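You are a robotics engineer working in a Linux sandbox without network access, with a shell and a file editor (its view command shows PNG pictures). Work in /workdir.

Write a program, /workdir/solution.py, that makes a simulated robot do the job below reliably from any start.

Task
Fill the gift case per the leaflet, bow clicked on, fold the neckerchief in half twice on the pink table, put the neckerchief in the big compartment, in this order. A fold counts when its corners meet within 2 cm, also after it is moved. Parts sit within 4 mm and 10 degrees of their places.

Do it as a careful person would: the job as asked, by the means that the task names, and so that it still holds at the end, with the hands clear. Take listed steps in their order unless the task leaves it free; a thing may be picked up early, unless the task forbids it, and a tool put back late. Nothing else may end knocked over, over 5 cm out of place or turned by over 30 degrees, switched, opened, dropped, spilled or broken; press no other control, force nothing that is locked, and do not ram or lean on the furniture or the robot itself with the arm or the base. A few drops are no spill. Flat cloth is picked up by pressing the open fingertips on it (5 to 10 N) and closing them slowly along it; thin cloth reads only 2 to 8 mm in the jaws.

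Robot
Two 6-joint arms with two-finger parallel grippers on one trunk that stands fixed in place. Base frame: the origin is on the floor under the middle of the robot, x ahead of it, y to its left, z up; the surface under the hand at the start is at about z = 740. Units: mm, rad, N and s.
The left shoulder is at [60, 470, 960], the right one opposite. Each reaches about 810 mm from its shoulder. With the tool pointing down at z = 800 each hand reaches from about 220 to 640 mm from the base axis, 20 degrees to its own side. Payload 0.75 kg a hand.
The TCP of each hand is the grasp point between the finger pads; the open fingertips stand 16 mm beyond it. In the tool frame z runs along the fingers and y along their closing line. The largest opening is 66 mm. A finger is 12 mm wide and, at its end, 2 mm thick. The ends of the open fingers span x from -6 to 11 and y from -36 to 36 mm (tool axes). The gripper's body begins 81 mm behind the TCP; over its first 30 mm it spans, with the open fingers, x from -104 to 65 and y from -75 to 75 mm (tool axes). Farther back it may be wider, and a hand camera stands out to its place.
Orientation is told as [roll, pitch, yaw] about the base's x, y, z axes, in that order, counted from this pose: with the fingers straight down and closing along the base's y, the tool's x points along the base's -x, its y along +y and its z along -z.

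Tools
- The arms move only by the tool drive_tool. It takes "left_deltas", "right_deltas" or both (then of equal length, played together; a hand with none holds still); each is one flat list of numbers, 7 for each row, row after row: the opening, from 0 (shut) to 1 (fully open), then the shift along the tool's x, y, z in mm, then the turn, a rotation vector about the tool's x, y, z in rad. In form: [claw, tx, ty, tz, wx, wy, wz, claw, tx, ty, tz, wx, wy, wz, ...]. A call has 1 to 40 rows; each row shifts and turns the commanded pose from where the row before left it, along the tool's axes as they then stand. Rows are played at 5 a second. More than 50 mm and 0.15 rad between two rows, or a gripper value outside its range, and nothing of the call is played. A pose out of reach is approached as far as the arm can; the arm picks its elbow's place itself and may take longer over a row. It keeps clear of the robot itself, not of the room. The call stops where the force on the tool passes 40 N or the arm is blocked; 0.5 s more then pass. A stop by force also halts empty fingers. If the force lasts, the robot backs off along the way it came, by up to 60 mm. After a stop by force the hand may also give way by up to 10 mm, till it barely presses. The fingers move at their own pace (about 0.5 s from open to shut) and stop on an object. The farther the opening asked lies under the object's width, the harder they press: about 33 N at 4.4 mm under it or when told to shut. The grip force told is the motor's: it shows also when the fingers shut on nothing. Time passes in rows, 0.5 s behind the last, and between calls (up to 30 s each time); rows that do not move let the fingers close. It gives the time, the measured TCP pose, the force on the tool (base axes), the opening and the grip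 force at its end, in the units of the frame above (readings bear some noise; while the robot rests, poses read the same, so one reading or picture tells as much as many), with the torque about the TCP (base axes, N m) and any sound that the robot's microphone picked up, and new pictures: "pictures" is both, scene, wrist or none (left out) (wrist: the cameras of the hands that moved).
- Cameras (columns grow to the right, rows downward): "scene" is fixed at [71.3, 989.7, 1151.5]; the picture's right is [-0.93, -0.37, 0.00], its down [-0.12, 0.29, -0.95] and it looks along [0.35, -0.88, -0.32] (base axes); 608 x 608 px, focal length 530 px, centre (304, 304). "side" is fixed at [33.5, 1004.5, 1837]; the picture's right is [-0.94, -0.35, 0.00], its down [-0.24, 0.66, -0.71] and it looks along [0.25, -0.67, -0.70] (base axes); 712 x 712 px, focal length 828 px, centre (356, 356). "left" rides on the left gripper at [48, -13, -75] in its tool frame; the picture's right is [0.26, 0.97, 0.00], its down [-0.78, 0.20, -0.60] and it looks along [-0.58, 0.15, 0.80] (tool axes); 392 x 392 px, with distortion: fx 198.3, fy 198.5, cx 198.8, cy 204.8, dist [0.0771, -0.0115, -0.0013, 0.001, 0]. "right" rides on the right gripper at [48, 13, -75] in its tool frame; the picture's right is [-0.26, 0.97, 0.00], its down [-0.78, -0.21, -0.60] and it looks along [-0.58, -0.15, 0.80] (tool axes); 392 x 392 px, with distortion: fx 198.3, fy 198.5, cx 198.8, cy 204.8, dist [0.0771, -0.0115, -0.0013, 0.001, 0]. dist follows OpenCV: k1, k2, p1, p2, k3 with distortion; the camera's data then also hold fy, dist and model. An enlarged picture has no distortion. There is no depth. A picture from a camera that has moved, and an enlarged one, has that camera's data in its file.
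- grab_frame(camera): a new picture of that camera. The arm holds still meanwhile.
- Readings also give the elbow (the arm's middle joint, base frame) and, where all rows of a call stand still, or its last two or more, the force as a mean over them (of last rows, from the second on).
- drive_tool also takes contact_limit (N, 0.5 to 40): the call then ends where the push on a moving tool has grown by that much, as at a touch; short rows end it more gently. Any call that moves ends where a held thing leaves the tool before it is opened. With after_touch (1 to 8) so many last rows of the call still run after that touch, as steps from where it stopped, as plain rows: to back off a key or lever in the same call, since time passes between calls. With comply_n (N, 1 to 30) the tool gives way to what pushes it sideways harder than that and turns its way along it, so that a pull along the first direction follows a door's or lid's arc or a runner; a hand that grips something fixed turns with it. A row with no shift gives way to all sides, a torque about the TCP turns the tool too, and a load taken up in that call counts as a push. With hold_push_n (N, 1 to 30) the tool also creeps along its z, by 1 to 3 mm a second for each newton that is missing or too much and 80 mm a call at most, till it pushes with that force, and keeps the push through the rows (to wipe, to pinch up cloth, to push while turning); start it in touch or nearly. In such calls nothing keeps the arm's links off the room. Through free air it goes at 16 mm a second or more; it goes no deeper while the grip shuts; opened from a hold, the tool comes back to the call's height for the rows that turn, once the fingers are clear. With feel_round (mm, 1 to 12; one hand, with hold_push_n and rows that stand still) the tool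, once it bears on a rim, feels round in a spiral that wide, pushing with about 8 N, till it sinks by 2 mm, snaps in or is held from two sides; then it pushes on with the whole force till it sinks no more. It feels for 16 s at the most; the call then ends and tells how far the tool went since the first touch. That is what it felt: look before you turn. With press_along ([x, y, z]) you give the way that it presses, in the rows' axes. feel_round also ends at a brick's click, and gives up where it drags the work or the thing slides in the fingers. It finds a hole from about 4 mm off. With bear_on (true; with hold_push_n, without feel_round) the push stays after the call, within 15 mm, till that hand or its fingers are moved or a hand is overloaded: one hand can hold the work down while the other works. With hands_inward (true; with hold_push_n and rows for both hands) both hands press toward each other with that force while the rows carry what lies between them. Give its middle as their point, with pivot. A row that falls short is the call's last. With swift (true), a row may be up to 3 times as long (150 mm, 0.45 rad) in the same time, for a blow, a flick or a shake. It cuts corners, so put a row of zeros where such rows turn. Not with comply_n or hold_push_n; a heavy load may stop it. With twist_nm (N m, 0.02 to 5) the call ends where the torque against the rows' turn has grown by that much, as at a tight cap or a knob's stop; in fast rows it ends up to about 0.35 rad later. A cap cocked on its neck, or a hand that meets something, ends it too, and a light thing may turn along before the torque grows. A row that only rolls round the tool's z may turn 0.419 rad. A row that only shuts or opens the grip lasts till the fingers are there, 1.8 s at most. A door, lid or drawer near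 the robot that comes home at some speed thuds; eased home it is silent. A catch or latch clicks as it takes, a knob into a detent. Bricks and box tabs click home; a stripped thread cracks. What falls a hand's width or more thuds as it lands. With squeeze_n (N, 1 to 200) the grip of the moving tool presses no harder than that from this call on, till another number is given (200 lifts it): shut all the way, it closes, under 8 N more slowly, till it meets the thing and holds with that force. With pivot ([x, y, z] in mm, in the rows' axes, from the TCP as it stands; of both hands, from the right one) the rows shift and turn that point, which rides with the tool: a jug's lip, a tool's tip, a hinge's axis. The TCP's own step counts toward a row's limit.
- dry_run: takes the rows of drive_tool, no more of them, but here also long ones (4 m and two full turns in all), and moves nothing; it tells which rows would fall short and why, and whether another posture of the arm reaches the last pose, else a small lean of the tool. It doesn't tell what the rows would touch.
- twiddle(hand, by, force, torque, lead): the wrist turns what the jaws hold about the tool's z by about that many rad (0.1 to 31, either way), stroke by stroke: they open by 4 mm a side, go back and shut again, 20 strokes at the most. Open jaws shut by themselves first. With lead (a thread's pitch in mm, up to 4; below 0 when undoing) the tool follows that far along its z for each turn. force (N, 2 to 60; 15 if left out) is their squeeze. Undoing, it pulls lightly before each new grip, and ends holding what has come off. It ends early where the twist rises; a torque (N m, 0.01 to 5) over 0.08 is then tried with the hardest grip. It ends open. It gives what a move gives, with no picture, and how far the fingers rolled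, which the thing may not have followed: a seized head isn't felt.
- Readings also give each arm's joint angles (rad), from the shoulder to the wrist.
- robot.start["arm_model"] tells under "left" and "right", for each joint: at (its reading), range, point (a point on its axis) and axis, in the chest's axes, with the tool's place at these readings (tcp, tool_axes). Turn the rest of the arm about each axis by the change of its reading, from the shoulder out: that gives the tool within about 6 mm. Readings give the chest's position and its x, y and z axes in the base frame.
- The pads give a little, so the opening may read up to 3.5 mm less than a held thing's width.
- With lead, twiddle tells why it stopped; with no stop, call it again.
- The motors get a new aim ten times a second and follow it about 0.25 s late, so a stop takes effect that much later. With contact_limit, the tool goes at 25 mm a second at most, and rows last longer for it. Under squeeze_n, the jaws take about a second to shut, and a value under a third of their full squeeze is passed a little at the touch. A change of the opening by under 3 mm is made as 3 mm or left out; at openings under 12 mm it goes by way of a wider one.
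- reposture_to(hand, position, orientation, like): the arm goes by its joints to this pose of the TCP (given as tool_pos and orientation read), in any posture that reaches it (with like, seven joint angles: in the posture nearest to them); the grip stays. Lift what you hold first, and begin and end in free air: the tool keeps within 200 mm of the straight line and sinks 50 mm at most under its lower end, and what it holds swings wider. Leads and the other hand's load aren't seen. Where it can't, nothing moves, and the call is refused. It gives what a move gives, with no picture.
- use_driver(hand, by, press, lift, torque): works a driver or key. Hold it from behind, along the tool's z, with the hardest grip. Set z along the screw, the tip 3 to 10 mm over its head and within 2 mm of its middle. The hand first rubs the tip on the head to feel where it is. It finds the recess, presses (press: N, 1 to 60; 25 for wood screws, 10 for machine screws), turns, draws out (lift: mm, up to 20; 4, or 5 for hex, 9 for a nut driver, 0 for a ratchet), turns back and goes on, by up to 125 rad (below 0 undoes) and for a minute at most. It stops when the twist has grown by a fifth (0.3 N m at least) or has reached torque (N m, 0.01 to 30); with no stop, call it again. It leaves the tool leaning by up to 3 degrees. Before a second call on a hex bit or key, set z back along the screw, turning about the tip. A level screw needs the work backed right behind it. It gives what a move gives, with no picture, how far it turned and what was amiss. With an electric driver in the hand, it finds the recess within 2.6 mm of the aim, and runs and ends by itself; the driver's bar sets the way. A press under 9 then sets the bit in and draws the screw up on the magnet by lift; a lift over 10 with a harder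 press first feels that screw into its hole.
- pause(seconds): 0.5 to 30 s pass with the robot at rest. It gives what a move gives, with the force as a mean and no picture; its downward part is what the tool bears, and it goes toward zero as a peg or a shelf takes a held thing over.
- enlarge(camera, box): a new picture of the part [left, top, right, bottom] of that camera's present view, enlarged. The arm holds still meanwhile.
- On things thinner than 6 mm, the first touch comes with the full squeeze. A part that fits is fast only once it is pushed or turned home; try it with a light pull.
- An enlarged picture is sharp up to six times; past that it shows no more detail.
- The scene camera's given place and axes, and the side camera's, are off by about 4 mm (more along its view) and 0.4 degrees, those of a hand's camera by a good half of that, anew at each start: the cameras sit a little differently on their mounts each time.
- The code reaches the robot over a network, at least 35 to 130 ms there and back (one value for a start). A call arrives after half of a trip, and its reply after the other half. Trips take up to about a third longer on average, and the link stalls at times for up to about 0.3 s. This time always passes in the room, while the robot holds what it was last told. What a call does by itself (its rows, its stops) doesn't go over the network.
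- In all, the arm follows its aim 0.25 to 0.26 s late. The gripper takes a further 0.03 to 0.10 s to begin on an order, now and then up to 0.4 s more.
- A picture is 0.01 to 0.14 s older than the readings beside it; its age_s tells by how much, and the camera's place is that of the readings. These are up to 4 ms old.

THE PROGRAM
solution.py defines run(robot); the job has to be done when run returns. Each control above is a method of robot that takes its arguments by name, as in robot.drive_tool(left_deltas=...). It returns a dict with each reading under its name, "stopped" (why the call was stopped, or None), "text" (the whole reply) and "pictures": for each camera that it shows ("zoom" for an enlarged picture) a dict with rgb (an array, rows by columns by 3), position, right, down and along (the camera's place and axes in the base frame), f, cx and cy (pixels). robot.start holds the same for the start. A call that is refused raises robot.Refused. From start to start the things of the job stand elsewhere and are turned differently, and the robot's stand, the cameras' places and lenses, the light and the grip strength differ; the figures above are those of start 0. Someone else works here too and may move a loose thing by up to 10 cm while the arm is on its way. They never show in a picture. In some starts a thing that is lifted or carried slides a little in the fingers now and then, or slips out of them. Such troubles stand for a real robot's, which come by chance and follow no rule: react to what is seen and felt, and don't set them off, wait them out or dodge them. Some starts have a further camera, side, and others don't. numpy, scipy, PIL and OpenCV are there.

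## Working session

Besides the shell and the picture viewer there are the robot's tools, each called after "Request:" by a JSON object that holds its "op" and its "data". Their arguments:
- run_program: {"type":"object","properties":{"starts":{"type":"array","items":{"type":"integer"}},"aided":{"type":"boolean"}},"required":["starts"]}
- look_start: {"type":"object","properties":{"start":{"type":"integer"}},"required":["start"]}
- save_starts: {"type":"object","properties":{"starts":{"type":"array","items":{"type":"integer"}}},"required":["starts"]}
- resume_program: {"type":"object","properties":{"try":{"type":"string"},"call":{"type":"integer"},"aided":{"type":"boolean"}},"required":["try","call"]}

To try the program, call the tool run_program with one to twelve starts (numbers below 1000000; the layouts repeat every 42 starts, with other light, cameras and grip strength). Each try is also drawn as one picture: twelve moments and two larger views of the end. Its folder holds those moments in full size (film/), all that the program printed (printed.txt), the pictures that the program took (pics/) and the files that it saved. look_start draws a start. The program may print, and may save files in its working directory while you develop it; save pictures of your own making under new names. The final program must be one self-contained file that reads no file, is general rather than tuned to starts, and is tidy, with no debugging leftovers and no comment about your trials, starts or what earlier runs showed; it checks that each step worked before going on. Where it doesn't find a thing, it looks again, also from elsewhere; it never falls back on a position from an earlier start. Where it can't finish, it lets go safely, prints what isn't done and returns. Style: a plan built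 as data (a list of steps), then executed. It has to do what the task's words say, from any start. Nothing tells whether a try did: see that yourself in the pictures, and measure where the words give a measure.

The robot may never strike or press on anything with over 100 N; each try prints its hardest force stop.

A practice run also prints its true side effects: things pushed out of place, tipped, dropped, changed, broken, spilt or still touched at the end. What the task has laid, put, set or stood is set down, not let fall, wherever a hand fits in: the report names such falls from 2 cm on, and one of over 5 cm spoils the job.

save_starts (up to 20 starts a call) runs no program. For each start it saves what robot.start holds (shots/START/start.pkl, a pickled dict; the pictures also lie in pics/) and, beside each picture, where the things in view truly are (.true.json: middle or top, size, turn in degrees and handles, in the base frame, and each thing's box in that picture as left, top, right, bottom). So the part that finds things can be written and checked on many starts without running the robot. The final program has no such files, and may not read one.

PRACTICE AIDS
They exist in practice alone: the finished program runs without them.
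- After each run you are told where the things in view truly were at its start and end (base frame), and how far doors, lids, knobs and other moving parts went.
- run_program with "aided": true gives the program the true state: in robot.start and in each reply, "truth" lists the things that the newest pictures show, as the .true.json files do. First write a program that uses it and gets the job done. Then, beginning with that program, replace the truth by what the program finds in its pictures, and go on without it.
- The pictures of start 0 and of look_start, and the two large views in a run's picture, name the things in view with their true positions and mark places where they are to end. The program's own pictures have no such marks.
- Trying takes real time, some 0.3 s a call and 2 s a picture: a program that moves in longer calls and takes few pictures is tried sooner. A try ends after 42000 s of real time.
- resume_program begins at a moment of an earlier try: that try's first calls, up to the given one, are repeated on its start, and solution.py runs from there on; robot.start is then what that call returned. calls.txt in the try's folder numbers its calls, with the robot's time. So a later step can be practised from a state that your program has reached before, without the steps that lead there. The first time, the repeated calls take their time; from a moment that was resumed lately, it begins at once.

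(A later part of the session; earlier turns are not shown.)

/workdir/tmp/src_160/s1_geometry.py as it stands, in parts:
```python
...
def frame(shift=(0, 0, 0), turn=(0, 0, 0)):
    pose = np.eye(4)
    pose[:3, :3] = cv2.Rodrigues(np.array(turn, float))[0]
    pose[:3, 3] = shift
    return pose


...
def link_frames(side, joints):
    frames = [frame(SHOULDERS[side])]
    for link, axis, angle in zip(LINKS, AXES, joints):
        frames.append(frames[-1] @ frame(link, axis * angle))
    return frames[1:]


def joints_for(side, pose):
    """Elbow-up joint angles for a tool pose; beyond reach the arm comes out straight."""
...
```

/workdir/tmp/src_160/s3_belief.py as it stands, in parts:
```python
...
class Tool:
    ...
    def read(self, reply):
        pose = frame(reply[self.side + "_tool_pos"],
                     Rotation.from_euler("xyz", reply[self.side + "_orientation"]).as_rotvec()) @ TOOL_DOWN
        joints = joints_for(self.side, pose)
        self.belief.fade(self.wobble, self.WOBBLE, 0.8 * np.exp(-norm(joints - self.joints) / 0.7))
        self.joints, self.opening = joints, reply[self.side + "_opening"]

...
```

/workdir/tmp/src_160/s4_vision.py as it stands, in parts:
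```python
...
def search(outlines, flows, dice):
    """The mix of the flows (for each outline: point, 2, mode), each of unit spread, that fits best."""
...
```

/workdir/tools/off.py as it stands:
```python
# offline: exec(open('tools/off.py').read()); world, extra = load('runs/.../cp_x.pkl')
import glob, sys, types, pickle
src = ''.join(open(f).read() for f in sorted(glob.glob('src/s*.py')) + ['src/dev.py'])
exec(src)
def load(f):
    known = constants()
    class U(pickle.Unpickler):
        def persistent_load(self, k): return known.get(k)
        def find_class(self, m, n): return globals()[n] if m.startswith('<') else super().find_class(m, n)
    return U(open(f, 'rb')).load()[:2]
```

```bash
cd /workdir && sed -n '/^JOINT_MIN/,/^def gravity/p' src/s1_geometry.py; cat > tmp/q.py <<'E'
exec(open('tools/off.py').read())
np.set_printoptions(precision=3,suppress=True,linewidth=200)
w,_=load('runs/160_start180/cp_step10.pkl'); L=w.arms['left']; print(L.bias, L.command-L.tool.joints)
C=link_frames('left',L.command)[-1]
log=pickle.load(open('runs/165_start180/log.pkl','rb'))
for n,k,r in log:
    t=r.get('time_s',0)
    if n=='reposture_to': print('repost',t)
    if n=='drive_tool' and 'left_deltas' in k:
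        for row in np.reshape(k['left_deltas'],(-1,7)): C=C@frame(row[1:4],row[4:])
        j=np.delete(r['left_joint angles'],2); L.read(r)
        if 371<t<402 or 1145<t<1148 or 1222<t<1228: print(round(t),joints_for('left',C),joints_for('left',C)-L.tool.joints, L.tool.joints-j)
print(r['text'])
E
python3 tmp/q.py
```

```text
JOINT_MIN = np.array([-3.05, -1.81, 0.45, -3.05, 0.15, -3.05])
JOINT_MAX = np.array([3.05, 1.22, 2.9, 3.05, 2.19, 3.05])


class Trouble(Exception):
    """A step did not work out."""


class Slipped(Trouble):
    """A move ended early, since something gave way between the fingers."""


def frame(shift=(0, 0, 0), turn=(0, 0, 0)):
    pose = np.eye(4)
    pose[:3, :3] = cv2.Rodrigues(np.array(turn, float))[0]
    pose[:3, 3] = shift
    return pose


def yawed(angle):
    return frame(turn=(0, 0, angle))


def raised(pose, height):
    return frame((0, 0, height)) @ pose


def apply(pose, points):
    return np.asarray(points, float) @ pose[:3, :3].T + pose[:3, 3]


def turn_of(pose):
    return Rotation.from_matrix(pose[:3, :3]).as_rotvec()


def heading(vector):
    return np.arctan2(vector[1], vector[0])


def unit(vector):
    return vector / (norm(vector, axis=-1, keepdims=True) + 1e-12)


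def best_of(options, merit, enough):
    """The first option whose merit is enough, or else the best."""
    rated = []
    for option in options:
        rated.append((merit(option), option))
        if rated[-1][0] >= enough:
            break
    return max(rated, key=lambda entry: entry[0])[1]


def between(start, end, count):
    """Evenly spaced poses after start, up to end."""
    shift, turn = end[:3, 3] - start[:3, 3], turn_of(inv(start) @ end)
    return [frame(shift * k / count) @ start @ frame(turn=turn * k / count) for k in range(1, count + 1)]


def line(start, end, step, turn_step=0.1):
    shift, turn = end[:3, 3] - start[:3, 3], turn_of(inv(start) @ end)
    return between(start, end, int(max(norm(shift) / step, norm(turn) / turn_step)) + 1)


def link_frames(side, joints):
    frames = [frame(SHOULDERS[side])]
    for link, axis, angle in zip(LINKS, AXES, joints):
        frames.append(frames[-1] @ frame(link, axis * angle))
    return frames[1:]


def joints_for(side, pose):
    """Elbow-up joint angles for a tool pose; beyond reach the arm comes out straight."""
    wrist = pose[:3, 3] - LINKS[5, 2] * pose[:3, 2] - SHOULDERS[side]
    upper, fore, crank = norm(LINKS[2]), LINKS[4, 2], np.arctan2(LINKS[2, 0], LINKS[2, 2])
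    bend = np.arccos(np.clip((wrist @ wrist - upper ** 2 - fore ** 2) / (2 * upper * fore), -1, 1))
    waist = heading(wrist)
    shoulder = (np.arctan2(norm(wrist[:2]), wrist[2]) - crank
                - np.arctan2(fore * np.sin(bend), upper + fore * np.cos(bend)))
    elbow = bend + crank
    rest = (yawed(waist) @ frame(turn=(0, shoulder + elbow, 0))).T @ pose
    return np.array([waist, shoulder, elbow, heading(rest[:, 2]), np.arccos(np.clip(rest[2, 2], -1, 1)),
                     np.arctan2(rest[2, 1], -rest[2, 0])])


def joint_axes(frames):
    return np.array([f[:3, :3] @ axis for f, axis in zip(frames, AXES)]), np.array([f[:3, 3] for f in frames])


def gravity_torques(frames):
[-0.     0.007 -0.015  0.001  0.007  0.003] [-0.002 -0.023 -0.033  0.003  0.02   0.001]
371 [-0.278  0.45   1.978 -0.155  1.361 -0.176] [-0.01   0.006 -0.018 -0.001  0.006 -0.005] [-0.535  0.001 -0.001 -0.309  0.    -0.339]
372 [-0.276  0.46   1.973 -0.157  1.348 -0.181] [-0.006  0.002 -0.022  0.001  0.003 -0.011] [-0.541  0.001 -0.002 -0.314 -0.001 -0.339]
374 [-0.279  0.529  1.972 -0.159  1.279 -0.178] [-0.008  0.001 -0.016  0.    -0.003 -0.009] [-0.542  0.001 -0.002 -0.318 -0.001 -0.339]
375 [-0.279  0.529  1.972 -0.159  1.279 -0.178] [-0.008 -0.003 -0.013 -0.001 -0.001 -0.009] [-0.544  0.001  0.001 -0.318 -0.    -0.338]
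376 [-0.279  0.457  1.975 -0.151  1.34  -0.187] [-0.009 -0.03  -0.009  0.001  0.006 -0.009] [-0.541 -0.     0.    -0.304  0.001 -0.354]
381 [-0.617  1.08   0.611 -0.55   1.162 -2.023] [-0.003 -0.007 -0.014 -0.004 -0.008 -0.001] [-1.229  0.002 -0.003 -1.092  0.002 -4.041]
382 [-0.613  1.091  0.62  -0.558  1.157 -2.008] [-0.002 -0.004 -0.007 -0.005 -0.003  0.001] [-1.222  0.001 -0.001 -1.106 -0.001 -4.016]
383 [-0.612  1.08   0.625 -0.556  1.155 -2.002] [-0.003 -0.012 -0.032  0.005  0.009 -0.011] [-1.215 -0.001  0.003 -1.121 -0.001 -3.982]
384 [-0.614  1.093  0.604 -0.549  1.166 -2.011] [-0.006 -0.001 -0.049  0.013  0.018 -0.022] [-1.215  0.     0.001 -1.124  0.    -3.979]
385 [-0.616  1.095  0.601 -0.545  1.167 -2.014] [-0.007  0.002 -0.053  0.005  0.018 -0.016] [-1.218 -0.001  0.002 -1.102 -0.002 -3.997]
386 [-0.614  1.098  0.602 -0.552  1.167 -2.007] [-0.005  0.005 -0.058  0.003  0.021 -0.014] [-1.218 -0.     0.002 -1.11  -0.001 -3.987]
391 [-0.614  1.092  0.622 -0.558  1.144 -1.995] [-0.005 -0.004 -0.044  0.01   0.025 -0.015] [-1.218  0.001 -0.002 -1.139  0.002 -3.956]
393 [-0.614  1.049  0.621 -0.554  1.155 -2.01 ] [-0.006 -0.026 -0.045  0.012  0.017 -0.02 ] [-1.218  0.003 -0.004 -1.134  0.004 -3.98 ]
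394 [-0.614  1.086  0.593 -0.541  1.19  -2.027] [-0.004  0.015 -0.076  0.012  0.03  -0.025] [-1.219  0.001 -0.003 -1.107  0.003 -4.003]
396 [-0.618  1.105  0.577 -0.539  1.184 -2.029] [-0.007  0.018 -0.066  0.009  0.02  -0.02 ] [-1.222  0.001 -0.001 -1.099  0.    -4.016]
396 [-0.618  1.117  0.58  -0.538  1.182 -2.029] [-0.007  0.009 -0.055  0.01   0.016 -0.019] [-1.222  0.001 -0.002 -1.099  0.    -4.019]
398 [-0.618  1.08   0.583 -0.539  1.173 -2.022] [-0.003 -0.013 -0.063  0.007  0.024 -0.016] [-1.229  0.002 -0.003 -1.091  0.002 -4.011]
399 [-0.613  1.122  0.585 -0.546  1.184 -2.02 ] [ 0.003  0.021 -0.072 -0.001  0.033 -0.013] [-1.23  -0.    -0.001 -1.091  0.001 -4.012]
400 [-0.61   1.123  0.587 -0.548  1.185 -2.017] [-0.002  0.007 -0.048  0.003  0.014 -0.011] [-1.215  0.001  0.    -1.103 -0.    -4.01 ]
1146 [-0.521  0.544  1.797 -0.286  1.411 -0.374] [ 0.007 -0.002 -0.023  0.006  0.02   0.003] [-1.055  0.    -0.    -0.582 -0.    -0.754]
1147 [-0.519  0.603  1.795 -0.293  1.351 -0.353] [ 0.002 -0.005 -0.027  0.01   0.019  0.002] [-1.043  0.001 -0.001 -0.604 -0.001 -0.709]
1223 [-0.617  1.128  0.571 -0.548  1.189 -2.023] [-0.003  0.023 -0.117  0.01   0.055 -0.021] [-1.228 -0.001 -0.    -1.117  0.    -4.002]
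1224 [-0.615  1.129  0.573 -0.542  1.186 -2.029] [-0.001  0.023 -0.104  0.012  0.046 -0.023] [-1.228 -0.    -0.002 -1.107  0.003 -4.011]
1226 [-0.612  1.131  0.574 -0.549  1.184 -2.022] [ 0.001  0.024 -0.114  0.01   0.058 -0.024] [-1.226  0.002 -0.002 -1.119  0.002 -3.995]
time_s: 1233.8
left_tool_pos: [523.7, 30.1, 816.8]
left_orientation: [0.107, 0.548, 1.626]
left_ft_force: [0.4, -1.3, -3.0]
left_torque: [-0.09, -0.06, 0.06]
left_opening: 0.7
left_finger_force: 31.2
left_joint angles: [0.611, 1.073, 0.0, 0.716, 0.548, 1.143, 2.026]
left_elbow: [299.0, 303.0, 1051.0]
right_tool_pos: [312.3, -584.4, 971.2]
right_orientation: [0.007, 0.018, -0.056]
right_ft_force: [1.4, -1.7, -0.1]
right_torque: [0.02, 0.03, 0.0]
right_opening: 65.9
right_finger_force: 0.1
right_joint angles: [-0.426, -0.208, 0.0, 2.101, 0.0, 1.269, -0.372]
right_elbow: [56.9, -467.9, 1265.7]
left joints allow a turn about the tool's z of: [5.061, -0.873]
chest position: [-0.0, -0.0, 959.9]
chest axes: [[1.0, 0.0, 0.0], [0.0, 1.0, 0.0], [0.0, 0.0, 1.0]]
```

```bash
cd /workdir && cat > tmp/q.py <<'E'
exec(open('tools/off.py').read())
np.set_printoptions(precision=0,suppress=True,linewidth=200)
f=lambda v:','.join('%d'%round(1e3*x) for x in v[[1,2,4]])
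for d in sorted(glob.glob('runs/160_*')+glob.glob('runs/15[67]_start1*')):
    out=[]
    for s in (2,6,10,11,12,14,18):
        try: w,_=load(d+'/cp_step%d.pkl'%s)
        except: continue
        out.append(f(w.arms['left'].bias))
    log=pickle.load(open(d+'/log.pkl','rb'))
    t=open(d+'/out.txt').read(); t0=int(re.search(r'(\d+) STEP greet',t)[1]); t1=int(re.search(r'(\d+) STEP bow',t)[1])
    print(d[5:],' | '.join(out),'R',f(w.arms['right'].bias),min(r['left_joint angles'][3] for n,k,r in log if n=='drive_tool' and t0<r['time_s']<t1),[(k['hand'][0],int(r['time_s'])) for n,k,r in log if n=='reposture_to'])
E
python3 tmp/q.py
```

```text
156_start160 2,-6,-3 | 3,-7,-1 | -3,-4,1 | -3,-4,1 | 10,-25,14 | 2,-18,17 R -3,0,-4 0.532 [('l', 0), ('r', 1)]
156_start172 0,0,0 | -2,-2,-1 | -4,5,-5 | -4,5,-5 | -8,13,-5 | -4,-5,8 R 1,-8,2 0.579 [('l', 0), ('r', 1), ('l', 509), ('r', 510)]
156_start173 0,-1,2 | 4,-10,9 | -2,-13,5 | -2,-13,5 | 7,-23,11 | 13,-25,21 R 0,-4,-5 0.578 [('l', 0), ('r', 1)]
156_start174 -1,1,-4 | -1,5,-9 | -4,-1,0 | -4,-1,0 | -4,-3,5 | 3,-15,14 R 3,-9,4 0.51 [('l', 0), ('r', 1)]
157_start175 0,1,1 | 0,-7,12 | -6,-8,13 | -2,-14,11 | -10,5,3 | -2,-9,13 R 0,3,-4 0.658 [('l', 0), ('r', 1)]
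157_start176 0,2,-3 | 1,9,-9 | -2,-2,0 | 9,-17,10 | 5,-9,2 | -7,7,-1 R 5,-12,5 0.625 [('l', 0), ('r', 1)]
157_start177 2,-2,2 | 3,-9,3 | -3,-6,3 | -3,-6,1 | -4,2,1 | 1,-8,8 R -5,1,-2 0.562 [('l', 1), ('r', 1)]
157_start179 4,-4,0 | -7,2,0 | -1,-6,4 | 25,-25,20 | 11,-24,13 | 11,-25,14 R 1,-1,1 0.578 [('l', 0), ('r', 1)]
160_start180 1,0,-3 | 6,-14,7 | 7,-15,7 | 25,-25,22 | 18,-25,25 | 14,-25,24 | 13,-25,16 R 14,-23,11 0.574 [('l', 0), ('r', 1)]
160_start181 0,0,0 | 0,-2,7 | 1,-7,-2 | 8,-24,11 | 9,-21,11 | 16,-25,21 | 5,-18,13 R 3,-5,3 0.86 [('l', 0), ('r', 1)]
160_start182 0,2,-1 | 4,-4,2 | -1,-7,2 | 2,-11,4 | -1,6,-4 | 3,-5,8 | 4,-11,7 R -8,15,-15 0.714 [('l', 0), ('r', 1), ('l', 373)]
160_start183 0,3,-6 | 5,-13,6 | -3,-6,8 | -2,-2,-1 | -4,4,-3 | 6,-19,16 | 0,-10,10 R 6,-14,9 0.642 [('l', 0), ('r', 1)]
160_start184 2,-1,2 | -5,2,1 | -4,-9,12 | 3,-18,11 | 2,-23,17 | 3,-18,15 | 6,-25,23 R 7,-12,3 0.604 [('l', 0), ('r', 1)]
160_start75 -1,-1,-4 | 9,-20,10 | 3,-7,5 | 2,-2,-3 | -8,13,-6 | -1,3,-4 | 0,-2,-2 R -5,0,1 1.025 [('l', 0), ('r', 1)]
```

```bash
cd /workdir && cat src/s5_arm.py
```

```text
# ---------------------------------------------------------------------------------------------
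# Moving an arm
# ---------------------------------------------------------------------------------------------

class Arm:
    """Drives one soft arm: each joint is aimed past its goal by its sag and its friction."""
    SAG = np.array([0, -0.0025, -0.0015, -0.024, -0.005, 0])
    PLAY = np.array([0.0018, 0.0023, 0.001, 0.0024, 0.003, 0.0025])
    PLAY_PER_LOAD = np.array([0, 0.0015, 0.0013, 0, 0.004, 0])
    GIVE = 0.0028  # rad for each N m

    def __init__(self, robot, belief, side):
        self.robot, self.side, self.sign, self.tool = robot, side, np.sign(SHOULDERS[side][1]), Tool(belief, side)
        self.hand = Node(belief, self.tool, np.eye(4), np.zeros(6), name=side + " hand")
        self.grip, self.bias, self.held, self.heard = FULL_OPENING, np.zeros(6), None, ""
        self.read(robot.start)
        self.command, self.in_step = self.tool.joints, False

    def read(self, reply):
        if self.hand.shape is None or abs(reply[self.side + "_opening"] - self.tool.opening) > 0.05:
            self.hand.shape = fingers(reply[self.side + "_opening"])
        self.tool.read(reply)
        self.force = np.array(reply[self.side + "_ft_force"])  # DEV
        self.squeeze = reply[self.side + "_finger_force"]
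        self.heard += str(reply.get("heard", ""))

    def pose(self):
        return self.tool.pose()

    def shapes(self):
        frames = self.tool.frames()
        return [(shape, frames[link]) for link, shape in [*ARM_SHAPES.items(), (5, self.hand.shape)]]

    def tip(self):
        return apply(self.pose(), FINGERTIP)

    def leeway(self, pose):
        """How far the joints are from their limits at that pose."""
        joints = self.tool.readings_at(pose)
        return min((joints - JOINT_MIN).min(), (JOINT_MAX - joints).min())

    def reaches(self, pose):
        return self.leeway(pose) > 0.03

    def allowed(self, joints):
        """The nearest command that the robot takes: within the joints' ranges, and clear of its stand."""
        joints = np.clip(joints, JOINT_MIN - 0.1 * (JOINT_MIN > 0), JOINT_MAX)
        pose = link_frames(self.side, joints)[-1]
        lack = 22.5 - STAND.distances(apply(pose, RAIL)).min()
        return joints_for(self.side, frame((lack, 0, 0)) @ pose) if lack > 0 else joints

    def friction(self, joints):
        """The middle and half the width of the band of commands in which the joints stay there."""
        load = gravity_torques(link_frames(self.side, joints))
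        return joints + self.bias + self.SAG * load, self.PLAY + self.PLAY_PER_LOAD * abs(load)

    def aims(self, path):
        """Commands that first take up the play and then lead the joints along the path."""
        middle, play = self.friction(self.tool.joints)
        lead, last, aims = np.clip((self.command - middle) / play, -1, 1), self.tool.joints, []
        for joints in path:
            lead = np.clip(lead + (joints - last) / 0.001, -1, 1)
            if not aims:
                aims.append(middle + 0.8 * lead * play)
            middle, play = self.friction(joints)
            aims.append(middle + lead * play)
            last = joints
        return [self.allowed(aim) for aim in aims]

    def follow(self, path, grips=None, learn=0.0, **options):
        drive({self: path}, {self: grips}, learn, **options)

    def move(self, pose, step=8.0, learn=0.0, **options):
        """Goes in a straight line, by step mm a row."""
        self.follow([self.tool.readings_at(p) for p in line(self.pose(), pose, step)], learn=learn, **options)

    def settle(self, pose, tolerance=1.2, point=FINGERTIP, height=4.5):
        """Lines the point of the tool up over its goal.  It sinks with each try, to keep the play on one side."""
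        for attempt in range(5):
            goal = within_reach(self, raised(pose, height * (1 - attempt / 4)))
            self.move(goal, learn=0.5 if attempt else 0.75)
            miss = apply(self.pose(), point) - apply(goal, point)
            if norm(miss * (1, 1, 0.5)) < tolerance * (1 + attempt / 5):
                break
        note("settle", attempt, miss, turn_of(self.pose() @ inv(goal)) * 1e3)  # DEV

    def bent(self, joints, force):
        """The joint readings to aim at so that the hand, held at these, pushes with the force."""
        frames = link_frames(self.side, joints)
        axes, origins = joint_axes(frames)
        return joints + self.GIVE * np.cross(axes, frames[-1][:3, 3] - origins) @ force / 1000

    def push(self, force, path=None, grips=None):
        """Pushes on what the hand touches with the given force, and keeps that up along the poses of a path."""
        if path is None:
            self.follow([self.bent(self.tool.joints, share * force) for share in (0.4, 0.7, 1, 1)])
        else:
            self.follow([self.bent(self.tool.readings_at(pose), force) for pose in path], grips)

    def set_grip(self, opening, **options):
        self.grip = opening
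        self.read(self.robot.drive_tool(**{self.side + "_deltas": [opening / FULL_OPENING] + [0] * 6}, **options))

    def resync(self):
        """Makes the robot's commanded pose equal to ours again; in free air only."""
        command = np.clip(self.friction(self.tool.joints)[0], JOINT_MIN, JOINT_MAX)
        pose = link_frames(self.side, command)[-1]
        angles = Rotation.from_matrix((pose @ TOOL_DOWN)[:3, :3]).as_euler("xyz")
        with contextlib.suppress(self.robot.Refused):
            self.read(self.robot.reposture_to(hand=self.side, position=pose[:3, 3].tolist(), orientation=angles.tolist()))
            self.command, self.in_step = command, True


def drive(paths, grips, learn=0.0, **options):
    """Plays equally long paths of joint readings on one or both arms, with an opening for each step if given.

    learn is how much of the final miss goes into the arms' bias.
    """
    rows = {arm: [] for arm in paths}
    for k, aims in enumerate(zip(*[arm.aims(path) for arm, path in paths.items()])):
        legs = [[link_frames(arm.side, joints)[-1] for joints in (arm.command, aim)] for arm, aim in zip(paths, aims)]
        count = max(len(line(*leg, 48, 0.145)) for leg in legs)
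        for arm, aim, (start, end) in zip(paths, aims, legs):
            arm.command = aim
            if k and grips.get(arm) is not None:
                arm.grip = grips[arm][k - 1]
            shift, turn = (inv(start) @ end)[:3, 3] / count, turn_of(inv(start) @ end) / count
            rows[arm] += [[arm.grip / FULL_OPENING, *apply(frame(turn=-turn * i), shift), *turn] for i in range(count)]
    play(rows, **options)
    for arm, path in paths.items():
        arm.bias = np.clip(arm.bias + learn * (path[-1] - arm.tool.joints), -0.025, 0.025)


def play(rows, **options):
    """Sends equally many rows of drive_tool to one or both arms."""
    robot, count = next((arm.robot, len(own)) for arm, own in rows.items())
    for first in range(0, count, 40):
        deltas = {arm.side + "_deltas": np.ravel(own[first:first + 40]).tolist() for arm, own in rows.items()}
        reply = robot.drive_tool(**deltas, **options)
        for arm in rows:
            arm.grip = deltas[arm.side + "_deltas"][-7] * FULL_OPENING
            arm.read(reply)
        record(reply)  # DEV
        for arm in rows:
            if arm.side + " hand out of reach" in reply["text"]:
                arm.command, arm.in_step = arm.friction(arm.tool.joints)[0], False
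        short = max(map(float, re.findall(r"short by ([\d.]+) mm", reply["text"])), default=0)
        if reply["stopped"] or "now the measured one" in reply["text"] or short > 12:
            for arm in rows:
                arm.command, arm.in_step = arm.tool.joints, False
            raise (Slipped if "left the tool" in reply["text"] else Trouble)("the arm was stopped")
```

```bash
cd /workdir && cat src/s9_assembly.py
```

```text
# ---------------------------------------------------------------------------------------------
# Filling the case
# ---------------------------------------------------------------------------------------------

ASLANT = 0.78  # how far both hands lean when one takes a plate over from the other


class Place:
    """Where a part belongs in the case, or rests in another holder.

    The way in leads through the given offsets from there (x, y, z and, if need be, a roll), with the
    hand stirring by so many mm along x and y.
    """

    def __init__(self, local, way, stir=(0, 0), clicks=False, holder=None):
        self.local, self.way = local, np.array(way, float)
        self.stir, self.clicks, self.holder, self.height = stir, clicks, holder, way[0][2] + 5

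    def pose(self, world, x=0, y=0, z=0, roll=0):
        return (self.holder or world.case).pose() @ frame((x, y, z), (roll, 0, 0)) @ self.local

    def offsets(self, vigour):
        pace = 0.5 if any(self.stir) else 4.0
        steps = np.vstack([np.linspace(a, b, int((a - b)[2] / pace) + 2)[1:] for a, b in zip(self.way, self.way[1:])])
        angles = np.arange(len(steps) - 2)
        steps[:-2, :2] += np.c_[np.cos(angles), np.sin(angles)] * self.stir * vigour
        return steps


def strain(arm, pose, lift):
    """How awkward a pose is for the arm; infinite if it, or the pose so much higher, is out of reach."""
    lean = np.arccos(np.clip(-pose[2, 2], -1, 1))
    if lean > 1.25:
        return np.inf
    leeway = arm.leeway(pose)
    if leeway < 0.04 or not arm.reaches(raised(pose, lift)):
        return np.inf
    return lean + 0.05 / leeway + abs(arm.tool.readings_at(pose)) @ (0, 0, 0, 0.1, 0, 0.08)


def best_turn(room, kind, pose, grasp, slack, lift):
    """Of the tool poses that the part's symmetry allows for a grasp: (cost, pose) of the best."""
    options = [pose @ yawed(angle) @ grasp for angle in spins(kind.symmetry)]
    best, points = (np.inf, None), finger_points(kind.width_in(inv(grasp)) + slack)
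    for cost, option in sorted(((strain(room.arm, o, lift), o) for o in options), key=lambda entry: entry[0]):
        if cost >= best[0]:
            break
        gap = min(room.gap(apply(option, points), 15), room.arm_gap(option) - 6)
        if gap > 1 and cost + 2 / gap < best[0]:
            best = cost + 2 / gap, option
    return best


def plan_grasp(world, part, goal, lift):
    """The best (arm, tool pose) to take a part so that it can be set down at the goal."""
    kind, start, best = part.kind, part.pose(), (np.inf, None, None)
    for arm in [arm for arm in world.arms.values() if not arm.held]:
        room, later = (Room(world, arm, [part], alone) for alone in (not world.other(arm).held, True))
        for tilt in np.radians(sorted(range(-150, 151, 5), key=abs)):
            grasp = hand_at(kind.grip, 0, -tilt)
            leans = [np.arccos(np.clip(-(pose @ grasp)[2, 2], -1, 1)) for pose in (start, goal) if pose[2, 2] > 0.9]
            if sum(leans) < best[0]:
                setting = best_turn(later, kind, goal, grasp, 8, lift)[0]
                if setting < best[0]:
                    taking, pose = best_turn(room, kind, start, grasp, 18, 25)
                    if setting + taking < best[0]:
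                        best = setting + taking, arm, pose
    note("PLAN", part.name, best[0])  # DEV
    return best[1:]


def plan_first_grasp(world, part):
    """The best (arm, tool pose) to take a plate for the other hand: by its edges if it lies flat, else by a corner."""
    kind, options = part.kind, [(np.inf, None, None)]
    if kind.lies_flat(part.pose()):
        grasps = [inv(kind.lying) @ on_top(hand_at((x, 0, 0), kind.edges[1] + flip, lean), 2)
                  for x, flip, lean in itertools.product(kind.edges[2], spins(2), np.linspace(-0.6, 0.6, 9))]
    else:
        grasps = [hand_at((part.shape.low[0] + 10, 0, 5), flip, ASLANT, 0) for flip in spins(2)]
    for arm in world.arms.values():
        room = Room(world, arm, [part, TABLE], alone=True)
        for grasp in grasps:
            cost, pose = best_turn(room, kind, part.pose(), grasp, 18, 25)
            options.append((cost, arm, pose))
    return min(options, key=lambda option: option[0])[1:]


def around(node, margin):
    low, high = node.shape.low - margin, node.shape.high + margin
    return apply(node.pose(), block(*zip(low, high)))


def sight_landmarks(world, arm, views):
    """Brings the case, and with it the arm's calibration, up to date."""
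    world.track(world.case, views, on_table(0.8, 0.006))
    for node in world.racks + [part for part in world.parts if part.place and part.kind in (LONG, SHORT)]:
        world.fit(views, node, 0.55)
    if not arm.held:
        world.fit([view for view in views if view.camera.name == arm.side], arm.hand, 0.55)


def check_loose_parts(world, views):
    """Finds those parts again that have been moved."""
    gone = [part for part in world.parts if part in world.things and not part.parent
            and world.fit(views, part, np.inf) < UNSEEN - 0.05]
    if gone:
        note("GONE", [part.name for part in gone])  # DEV
        for part in gone:
            world.forget(part)
        table = TableMap(views, world.scene()[2:])
        for part in gone:
            find_part(world, part, table)


def take(world, part, arm, pose):
    """Picks the part up with the hand at that pose, or takes it over from the other hand."""
    if arm is None:
        if not part.parent:
            world.forget(part)
        raise Trouble("no way to grasp it")
    note("take", part.name, arm.side, np.degrees(joints_for(arm.side, pose)), np.degrees(np.arccos(-pose[2, 2])))  # DEV
    kind, grasp, giver = part.kind, inv(part.pose()) @ pose, world.other(arm)
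    width, back = kind.width_in(inv(grasp)), unit(UP - pose[2, 1] * pose[:3, 1])
    clear = ((apply(part.pose(), part.shape.points) - apply(pose, FINGERTIP)) @ back).max() + 14
    make_way(world, arm)
    arm.grip = min(width + 18, FULL_OPENING)
    travel(world, arm, within_reach(arm, frame(back * max(clear + 25, TABLE_Z + 135 - pose[2, 3])) @ pose))
    views = world.pictures(arm)
    sight_landmarks(world, arm, views)
    check_loose_parts(world, views)
    if part not in world.things or norm((part.pose() @ grasp - pose)[:3, 3]) > 8:
        raise Trouble("it has been moved")
    travel(world, arm, within_reach(arm, frame(back * clear) @ pose))
    views = world.pictures(arm, around(part, 25))
    sight_landmarks(world, arm, views)
    if not world.track(part, views, (1.5, 1.5, 1.5, 0.03, 0.03, 0.02) if giver.held else on_table(2, 0.05)):
        world.forget(part)
        raise Trouble("it is not where it was")
    compare(world, [part.name])  # DEV
    if not giver.held:
        read_writing(part, views[-1])
    if norm(turn_of(inv(pose) @ part.pose() @ grasp)) > 0.2 or norm((part.pose() @ grasp - pose)[:3, 3]) > 10:
        raise Trouble("it has been moved")
    pose = part.pose() @ grasp
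    arm.settle(frame(back * (clear - 9)) @ pose, 1.6)
    arm.settle(pose, 1.5, height=1.5)
    if kind.lies_flat(part.pose()):
        arm.move(raised(pose, -3), step=3)
        arm.push(-3 * UP)
    arm.set_grip(0, squeeze_n=kind.squeeze)
    note("gripped", arm.tool.opening, arm.squeeze, arm.force)  # DEV
    if abs(arm.tool.opening - width + 1) > 4.5 or arm.tool.opening < 0.3:
        arm.set_grip(min(width + 18, FULL_OPENING))
        arm.move(within_reach(arm, frame(back * clear) @ pose))
        raise Trouble("the fingers missed it")
    held = inv(grasp)
    held[[0, 2], 3] = (inv(arm.pose()) @ part.pose())[[0, 2], 3]
    part.put(arm.tool, held, kind.slip + (0.5, 0.25, 0.5, 0.013, 0.015, 0.013))
    part.place, arm.held = None, part
    if giver.held:
        giver.held = None
        giver.set_grip(FULL_OPENING)
        giver.move(giver.pose() @ frame((0, 0, -50)))
        park(world, giver)
    else:
        arm.move(raised(arm.pose(), 20))


def hold_out(world, arm):
    """Holds a plate between the arms, so that the other hand can take it by its faces, square to this one."""
    grasp = inv(arm.held.local())
    rolls, lean = ((ASLANT, -ASLANT), 0) if arm.held.kind.lies_flat(arm.held.local()) else ((0,), -np.arcsin(grasp[0, 2]))

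    def cost(pose):
        takings = [pose @ hand_at((0, 0, 0), flip, lean, 0) for flip in spins(2)]
        return strain(arm, pose @ grasp, 40) + sum(strain(world.other(arm), taking, 40) for taking in takings)

    offers = [frame((340, 0, TABLE_Z + 160), (0, 0, yaw)) @ frame(turn=(roll, 0, 0)) for yaw in spins(18) for roll in rolls]
    note("OFFER", np.array([cost(offer) for offer in offers]))  # DEV
    travel(world, arm, min(offers, key=cost) @ grasp)


def sight_held(world, arm, place):
    """Measures the held part and its place together."""
    part = arm.held
    views = world.pictures(arm, np.r_[around(part, 5), apply(place.pose(world), centred(70, 70, 30))])
    sight_landmarks(world, arm, views)
    if arm.tool.opening < 0.3 or not world.track(part, views, part.kind.slip):
        raise Trouble("it is not in the hand")
    note("held", world.belief.mean[part.slots] * [1, 1, 1, 57, 57, 57])  # DEV
    compare(world, [part.name])  # DEV


def misfit(world, part, place):
    """How far the part is off its place: (shift, angle)."""
    pose = inv(place.pose(world)) @ part.pose()
    turns = spins(120 if part.kind.symmetry > 8 else part.kind.symmetry)
    return place.local[:3, :3] @ pose[:3, 3], min(norm(turn_of(yawed(angle) @ pose)) for angle in turns)


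def insert(world, arm, place, vigour):
    """One try at leading the held part into its place, stirring more or less; tells whether it is in."""
    part, kind = arm.held, arm.held.kind
    pose = best_turn(Room(world, arm), kind, place.pose(world), inv(part.local()), 8, place.height)[1]
    if pose is None:
        raise Trouble("its place is out of reach")
    spin = inv(place.pose(world)) @ pose @ part.local()

    def tool_at(*offset):
        return place.pose(world, *offset) @ spin @ inv(part.local())

    def height():
        return misfit(world, part, place)[0][2]

    travel(world, arm, within_reach(arm, tool_at(0, 0, place.height + 6)))
    sight_held(world, arm, place)
    arm.settle(tool_at(*place.way[0]), point=part.local()[:3, 3])
    arm.heard = ""
    arm.follow([arm.tool.readings_at(tool_at(*offset)) for offset in place.offsets(vigour)])
    note("entered", (arm.pose() - tool_at(*place.way[-1]))[:3, 3], arm.force)  # DEV
    entered = height() < place.way[-1, 2] + 4.5
    if entered:
        sight_held(world, arm, place)
        shift, angle = misfit(world, part, place)
        note("misfit", shift, np.degrees(angle))  # DEV
        if any(place.stir):
            entered = norm(shift[:2]) < 3 and shift[2] < place.way[-1, 2] + 5 and angle * part.shape.radius < 4
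        else:
            arm.settle(tool_at(0, 0, 3), 1.0, part.local()[:3, 3])
    if entered:
        arm.move(tool_at(0, 0, -1.5), step=4)
        note("down", (arm.pose() - tool_at(0, 0, 0))[:3, 3], arm.force, arm.heard)  # DEV
        entered = height() < 4
    if place.clicks:
        for force in (10, 16, 22, 28, 34):
            if entered and not arm.heard:
                arm.push(-force * UP)
                note("push", force, height(), arm.force, arm.heard)  # DEV
        entered = bool(arm.heard)
        arm.move(raised(arm.pose(), 0.5))
    if not entered:
        note("RETRY", part.name)  # DEV
        arm.move(within_reach(arm, raised(arm.pose(), place.height - height())), step=5)
    return entered


def withdraw(arm, opening, height):
    """Opens the fingers and draws them straight up, till their tips are at that height."""
    arm.set_grip(min(opening, FULL_OPENING))
    arm.move(within_reach(arm, raised(arm.pose(), max(0, height - apply(arm.pose(), FINGER_POINTS)[:, 2].min()))))


def seat(world, arm, place):
    """Sets the held part into the place, lets go and measures where it has ended; in doubt, from a second spot too."""
    part, spread = arm.held, (1.5, 1.5, 1.5, 0.02, 0.02, 0.02)
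    if not any(insert(world, arm, place, vigour) for vigour in (1, 0, 1, 0.4, 1.3)):
        raise Trouble("it does not go in")
    width, arm.held = part.kind.width_in(part.local()), None
    part.put(None, part.pose(), spread)
    withdraw(arm, width + 9, around(part, 0)[:, 2].max() + 15)
    parent, released = None if place.holder else world.case, part.pose()
    for _ in range(2):
        views = world.pictures(arm, around(part, 30))
        sight_landmarks(world, arm, views)
        part.put(parent, inv(parent.pose()) @ released if parent else released, np.zeros(6))
        seen = world.track(part, views, spread)
        shift, angle = misfit(world, part, place)
        note("SEATED", part.name[:5], seen, shift, np.degrees(angle), "true", true_misfit(part, place))  # DEV
        if seen and norm(shift) < 3.3 and angle < 0.13:
            part.place = parent and place
            return
        arm.grip = FULL_OPENING
        travel(world, arm, within_reach(arm, raised(arm.pose(), 30) @ yawed(-0.5 * np.sign(arm.tool.joints[5]))))
    if not seen:
        world.forget(part)


def resting_places(world, arm):
    """Free rack slots and spots on the table where the held part could be set down."""
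    part, room = arm.held, Room(world, arm, alone=True)
    for rack, pose in free_slots(world, part):
        yield Place(pose, [(0, 0, 16), (0, 0, 5)], (1.5, 1.5), holder=rack)
    ground = world.add("table", None)
    circle = turned([(r, TABLE_Z + 14) for r in np.arange(0, part.shape.high[0] + 60, 15)])
    spots = block(np.arange(290, 560, 20), world.case.pose()[1, 3] + np.arange(-300, 460, 20), [0])
    for spot in sorted(spots, key=lambda spot: abs(norm((spot - SHOULDERS[arm.side])[:2]) - 430)):
        if room.gap(circle + spot) > 10:
            for stance, yaw in itertools.product((part.kind.standing, raised(part.kind.lying, 3)), spins(16)):
                yield Place(frame(spot + TABLE_Z * UP, (0, 0, yaw)) @ stance, [(0, 0, 16), (0, 0, 9)], holder=ground)


def let_go(world):
    """Sets down what the hands hold, and takes them clear."""
    put_cloth_down(world)
    for arm in world.arms.values():
        part = arm.held
        if part and arm.tool.opening < max(0.3, part.kind.width_in(part.local()) - 6):
            world.forget(part)
            part = arm.held = None
        if part:
            make_way(world, arm)
            room = Room(world, arm)
            place = next((place for place in resting_places(world, arm)
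                          if best_turn(room, part.kind, place.pose(world), inv(part.local()), 8, 30)[0] < 3), None)
            if place is None:
                raise Trouble("there is no room to set it down")
            seat(world, arm, place)
        elif arm.tip()[2] < TABLE_Z + 105:
            withdraw(arm, arm.tool.opening + 10, TABLE_Z + 110)
        if not arm.in_step and not arm.held:
            arm.resync()


def fit_part(world, kind, place):
    """Fetches a part of that kind and sets it into the place."""
    parts = [part for part in world.parts if part.kind is kind and not part.place]
    if not any(part in world.things for part in parts):
        search_for_parts(world)
    parts = [part for part in parts if part in world.things]
    if not parts:
        raise Trouble("it is not to be seen")
    part = min(parts, key=lambda part: (kind.lies_flat(part.pose()), norm(misfit(world, part, place)[0])))
    if kind.lies_flat(part.pose()) or kind is GREETING and distance(nearer_arm(world, part.pose()), place.pose(world)) > 700:
        arm, pose = plan_first_grasp(world, part)
        take(world, part, arm, pose)
        hold_out(world, arm)
    arm, pose = plan_grasp(world, part, place.pose(world), place.height)
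    if arm is None and not part.parent:
        take(world, part, *plan_grasp(world, part, part.pose(), 25))
        raise Trouble("it lay awkwardly, and is set down elsewhere first")
    take(world, part, arm, pose)
    seat(world, arm, place)
    if not part.place:
        raise Trouble("it does not sit right")
```

```bash
cd /workdir && cat tmp/q.py; python3 tmp/q.py 2>&1 | head -40; grep -n "resync\|in_step\|\.bias" src/*.py; cat tmp/res.py tmp/full.py
```

```text
exec(open('tools/off.py').read())
np.set_printoptions(precision=0,suppress=True,linewidth=200)
f=lambda v:','.join('%d'%round(1e3*x) for x in v[[1,2,4]])
for d in sorted(glob.glob('runs/160_*')+glob.glob('runs/15[67]_start1*')):
    out=[]
    for s in (2,6,10,11,12,14,18):
        try: w,_=load(d+'/cp_step%d.pkl'%s)
        except: continue
        out.append(f(w.arms['left'].bias))
    log=pickle.load(open(d+'/log.pkl','rb'))
    t=open(d+'/out.txt').read(); t0=int(re.search(r'(\d+) STEP greet',t)[1]); t1=int(re.search(r'(\d+) STEP bow',t)[1])
    print(d[5:],' | '.join(out),'R',f(w.arms['right'].bias),min(r['left_joint angles'][3] for n,k,r in log if n=='drive_tool' and t0<r['time_s']<t1),[(k['hand'][0],int(r['time_s'])) for n,k,r in log if n=='reposture_to'])
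156_start160 2,-6,-3 | 3,-7,-1 | -3,-4,1 | -3,-4,1 | 10,-25,14 | 2,-18,17 R -3,0,-4 0.532 [('l', 0), ('r', 1)]
156_start172 0,0,0 | -2,-2,-1 | -4,5,-5 | -4,5,-5 | -8,13,-5 | -4,-5,8 R 1,-8,2 0.579 [('l', 0), ('r', 1), ('l', 509), ('r', 510)]
156_start173 0,-1,2 | 4,-10,9 | -2,-13,5 | -2,-13,5 | 7,-23,11 | 13,-25,21 R 0,-4,-5 0.578 [('l', 0), ('r', 1)]
156_start174 -1,1,-4 | -1,5,-9 | -4,-1,0 | -4,-1,0 | -4,-3,5 | 3,-15,14 R 3,-9,4 0.51 [('l', 0), ('r', 1)]
157_start175 0,1,1 | 0,-7,12 | -6,-8,13 | -2,-14,11 | -10,5,3 | -2,-9,13 R 0,3,-4 0.658 [('l', 0), ('r', 1)]
157_start176 0,2,-3 | 1,9,-9 | -2,-2,0 | 9,-17,10 | 5,-9,2 | -7,7,-1 R 5,-12,5 0.625 [('l', 0), ('r', 1)]
157_start177 2,-2,2 | 3,-9,3 | -3,-6,3 | -3,-6,1 | -4,2,1 | 1,-8,8 R -5,1,-2 0.562 [('l', 1), ('r', 1)]
157_start179 4,-4,0 | -7,2,0 | -1,-6,4 | 25,-25,20 | 11,-24,13 | 11,-25,14 R 1,-1,1 0.578 [('l', 0), ('r', 1)]
160_start180 1,0,-3 | 6,-14,7 | 7,-15,7 | 25,-25,22 | 18,-25,25 | 14,-25,24 | 13,-25,16 R 14,-23,11 0.574 [('l', 0), ('r', 1)]
160_start181 0,0,0 | 0,-2,7 | 1,-7,-2 | 8,-24,11 | 9,-21,11 | 16,-25,21 | 5,-18,13 R 3,-5,3 0.86 [('l', 0), ('r', 1)]
160_start182 0,2,-1 | 4,-4,2 | -1,-7,2 | 2,-11,4 | -1,6,-4 | 3,-5,8 | 4,-11,7 R -8,15,-15 0.714 [('l', 0), ('r', 1), ('l', 373)]
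160_start183 0,3,-6 | 5,-13,6 | -3,-6,8 | -2,-2,-1 | -4,4,-3 | 6,-19,16 | 0,-10,10 R 6,-14,9 0.642 [('l', 0), ('r', 1)]
160_start184 2,-1,2 | -5,2,1 | -4,-9,12 | 3,-18,11 | 2,-23,17 | 3,-18,15 | 6,-25,23 R 7,-12,3 0.604 [('l', 0), ('r', 1)]
160_start75 -1,-1,-4 | 9,-20,10 | 3,-7,5 | 2,-2,-3 | -8,13,-6 | -1,3,-4 | 0,-2,-2 R -5,0,1 1.025 [('l', 0), ('r', 1)]
src/dev.py:211:                a.read(robot.start); a.command, a.in_step = a.tool.joints, False
src/s5_arm.py:17:        self.grip, self.bias, self.held, self.heard = FULL_OPENING, np.zeros(6), None, ""
src/s5_arm.py:19:        self.command, self.in_step = self.tool.joints, False
src/s5_arm.py:57:        return joints + self.bias + self.SAG * load, self.PLAY + self.PLAY_PER_LOAD * abs(load)
src/s5_arm.py:106:    def resync(self):
src/s5_arm.py:113:            self.command, self.in_step = command, True
src/s5_arm.py:133:        arm.bias = np.clip(arm.bias + learn * (path[-1] - arm.tool.joints), -0.025, 0.025)
src/s5_arm.py:148:                arm.command, arm.in_step = arm.friction(arm.tool.joints)[0], False
src/s5_arm.py:152:                arm.command, arm.in_step = arm.tool.joints, False
src/s9_assembly.py:312:        if not arm.in_step and not arm.held:
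src/s9_assembly.py:313:            arm.resync()
src/sb_cloth.py:182:        if not pinch.arm.in_step:
src/sb_cloth.py:183:            pinch.arm.resync()
def main(robot):
    DEV.update(draw=False, checkpoints=True, shots=False)
    world, _ = restore(robot, 'RUN/cp_stepFIRST')
    for k, (name, f, a) in list(enumerate(PLAN))[FIRST:LAST]:
        note('STEP', name); checkpoint(world, 'step%d' % k)
        if not carry_out(world, name, f, a): return note('FAILED', name)
def main(robot):
    DEV.update(draw=False, checkpoints=True, shots=False)
    all_steps(robot)
```

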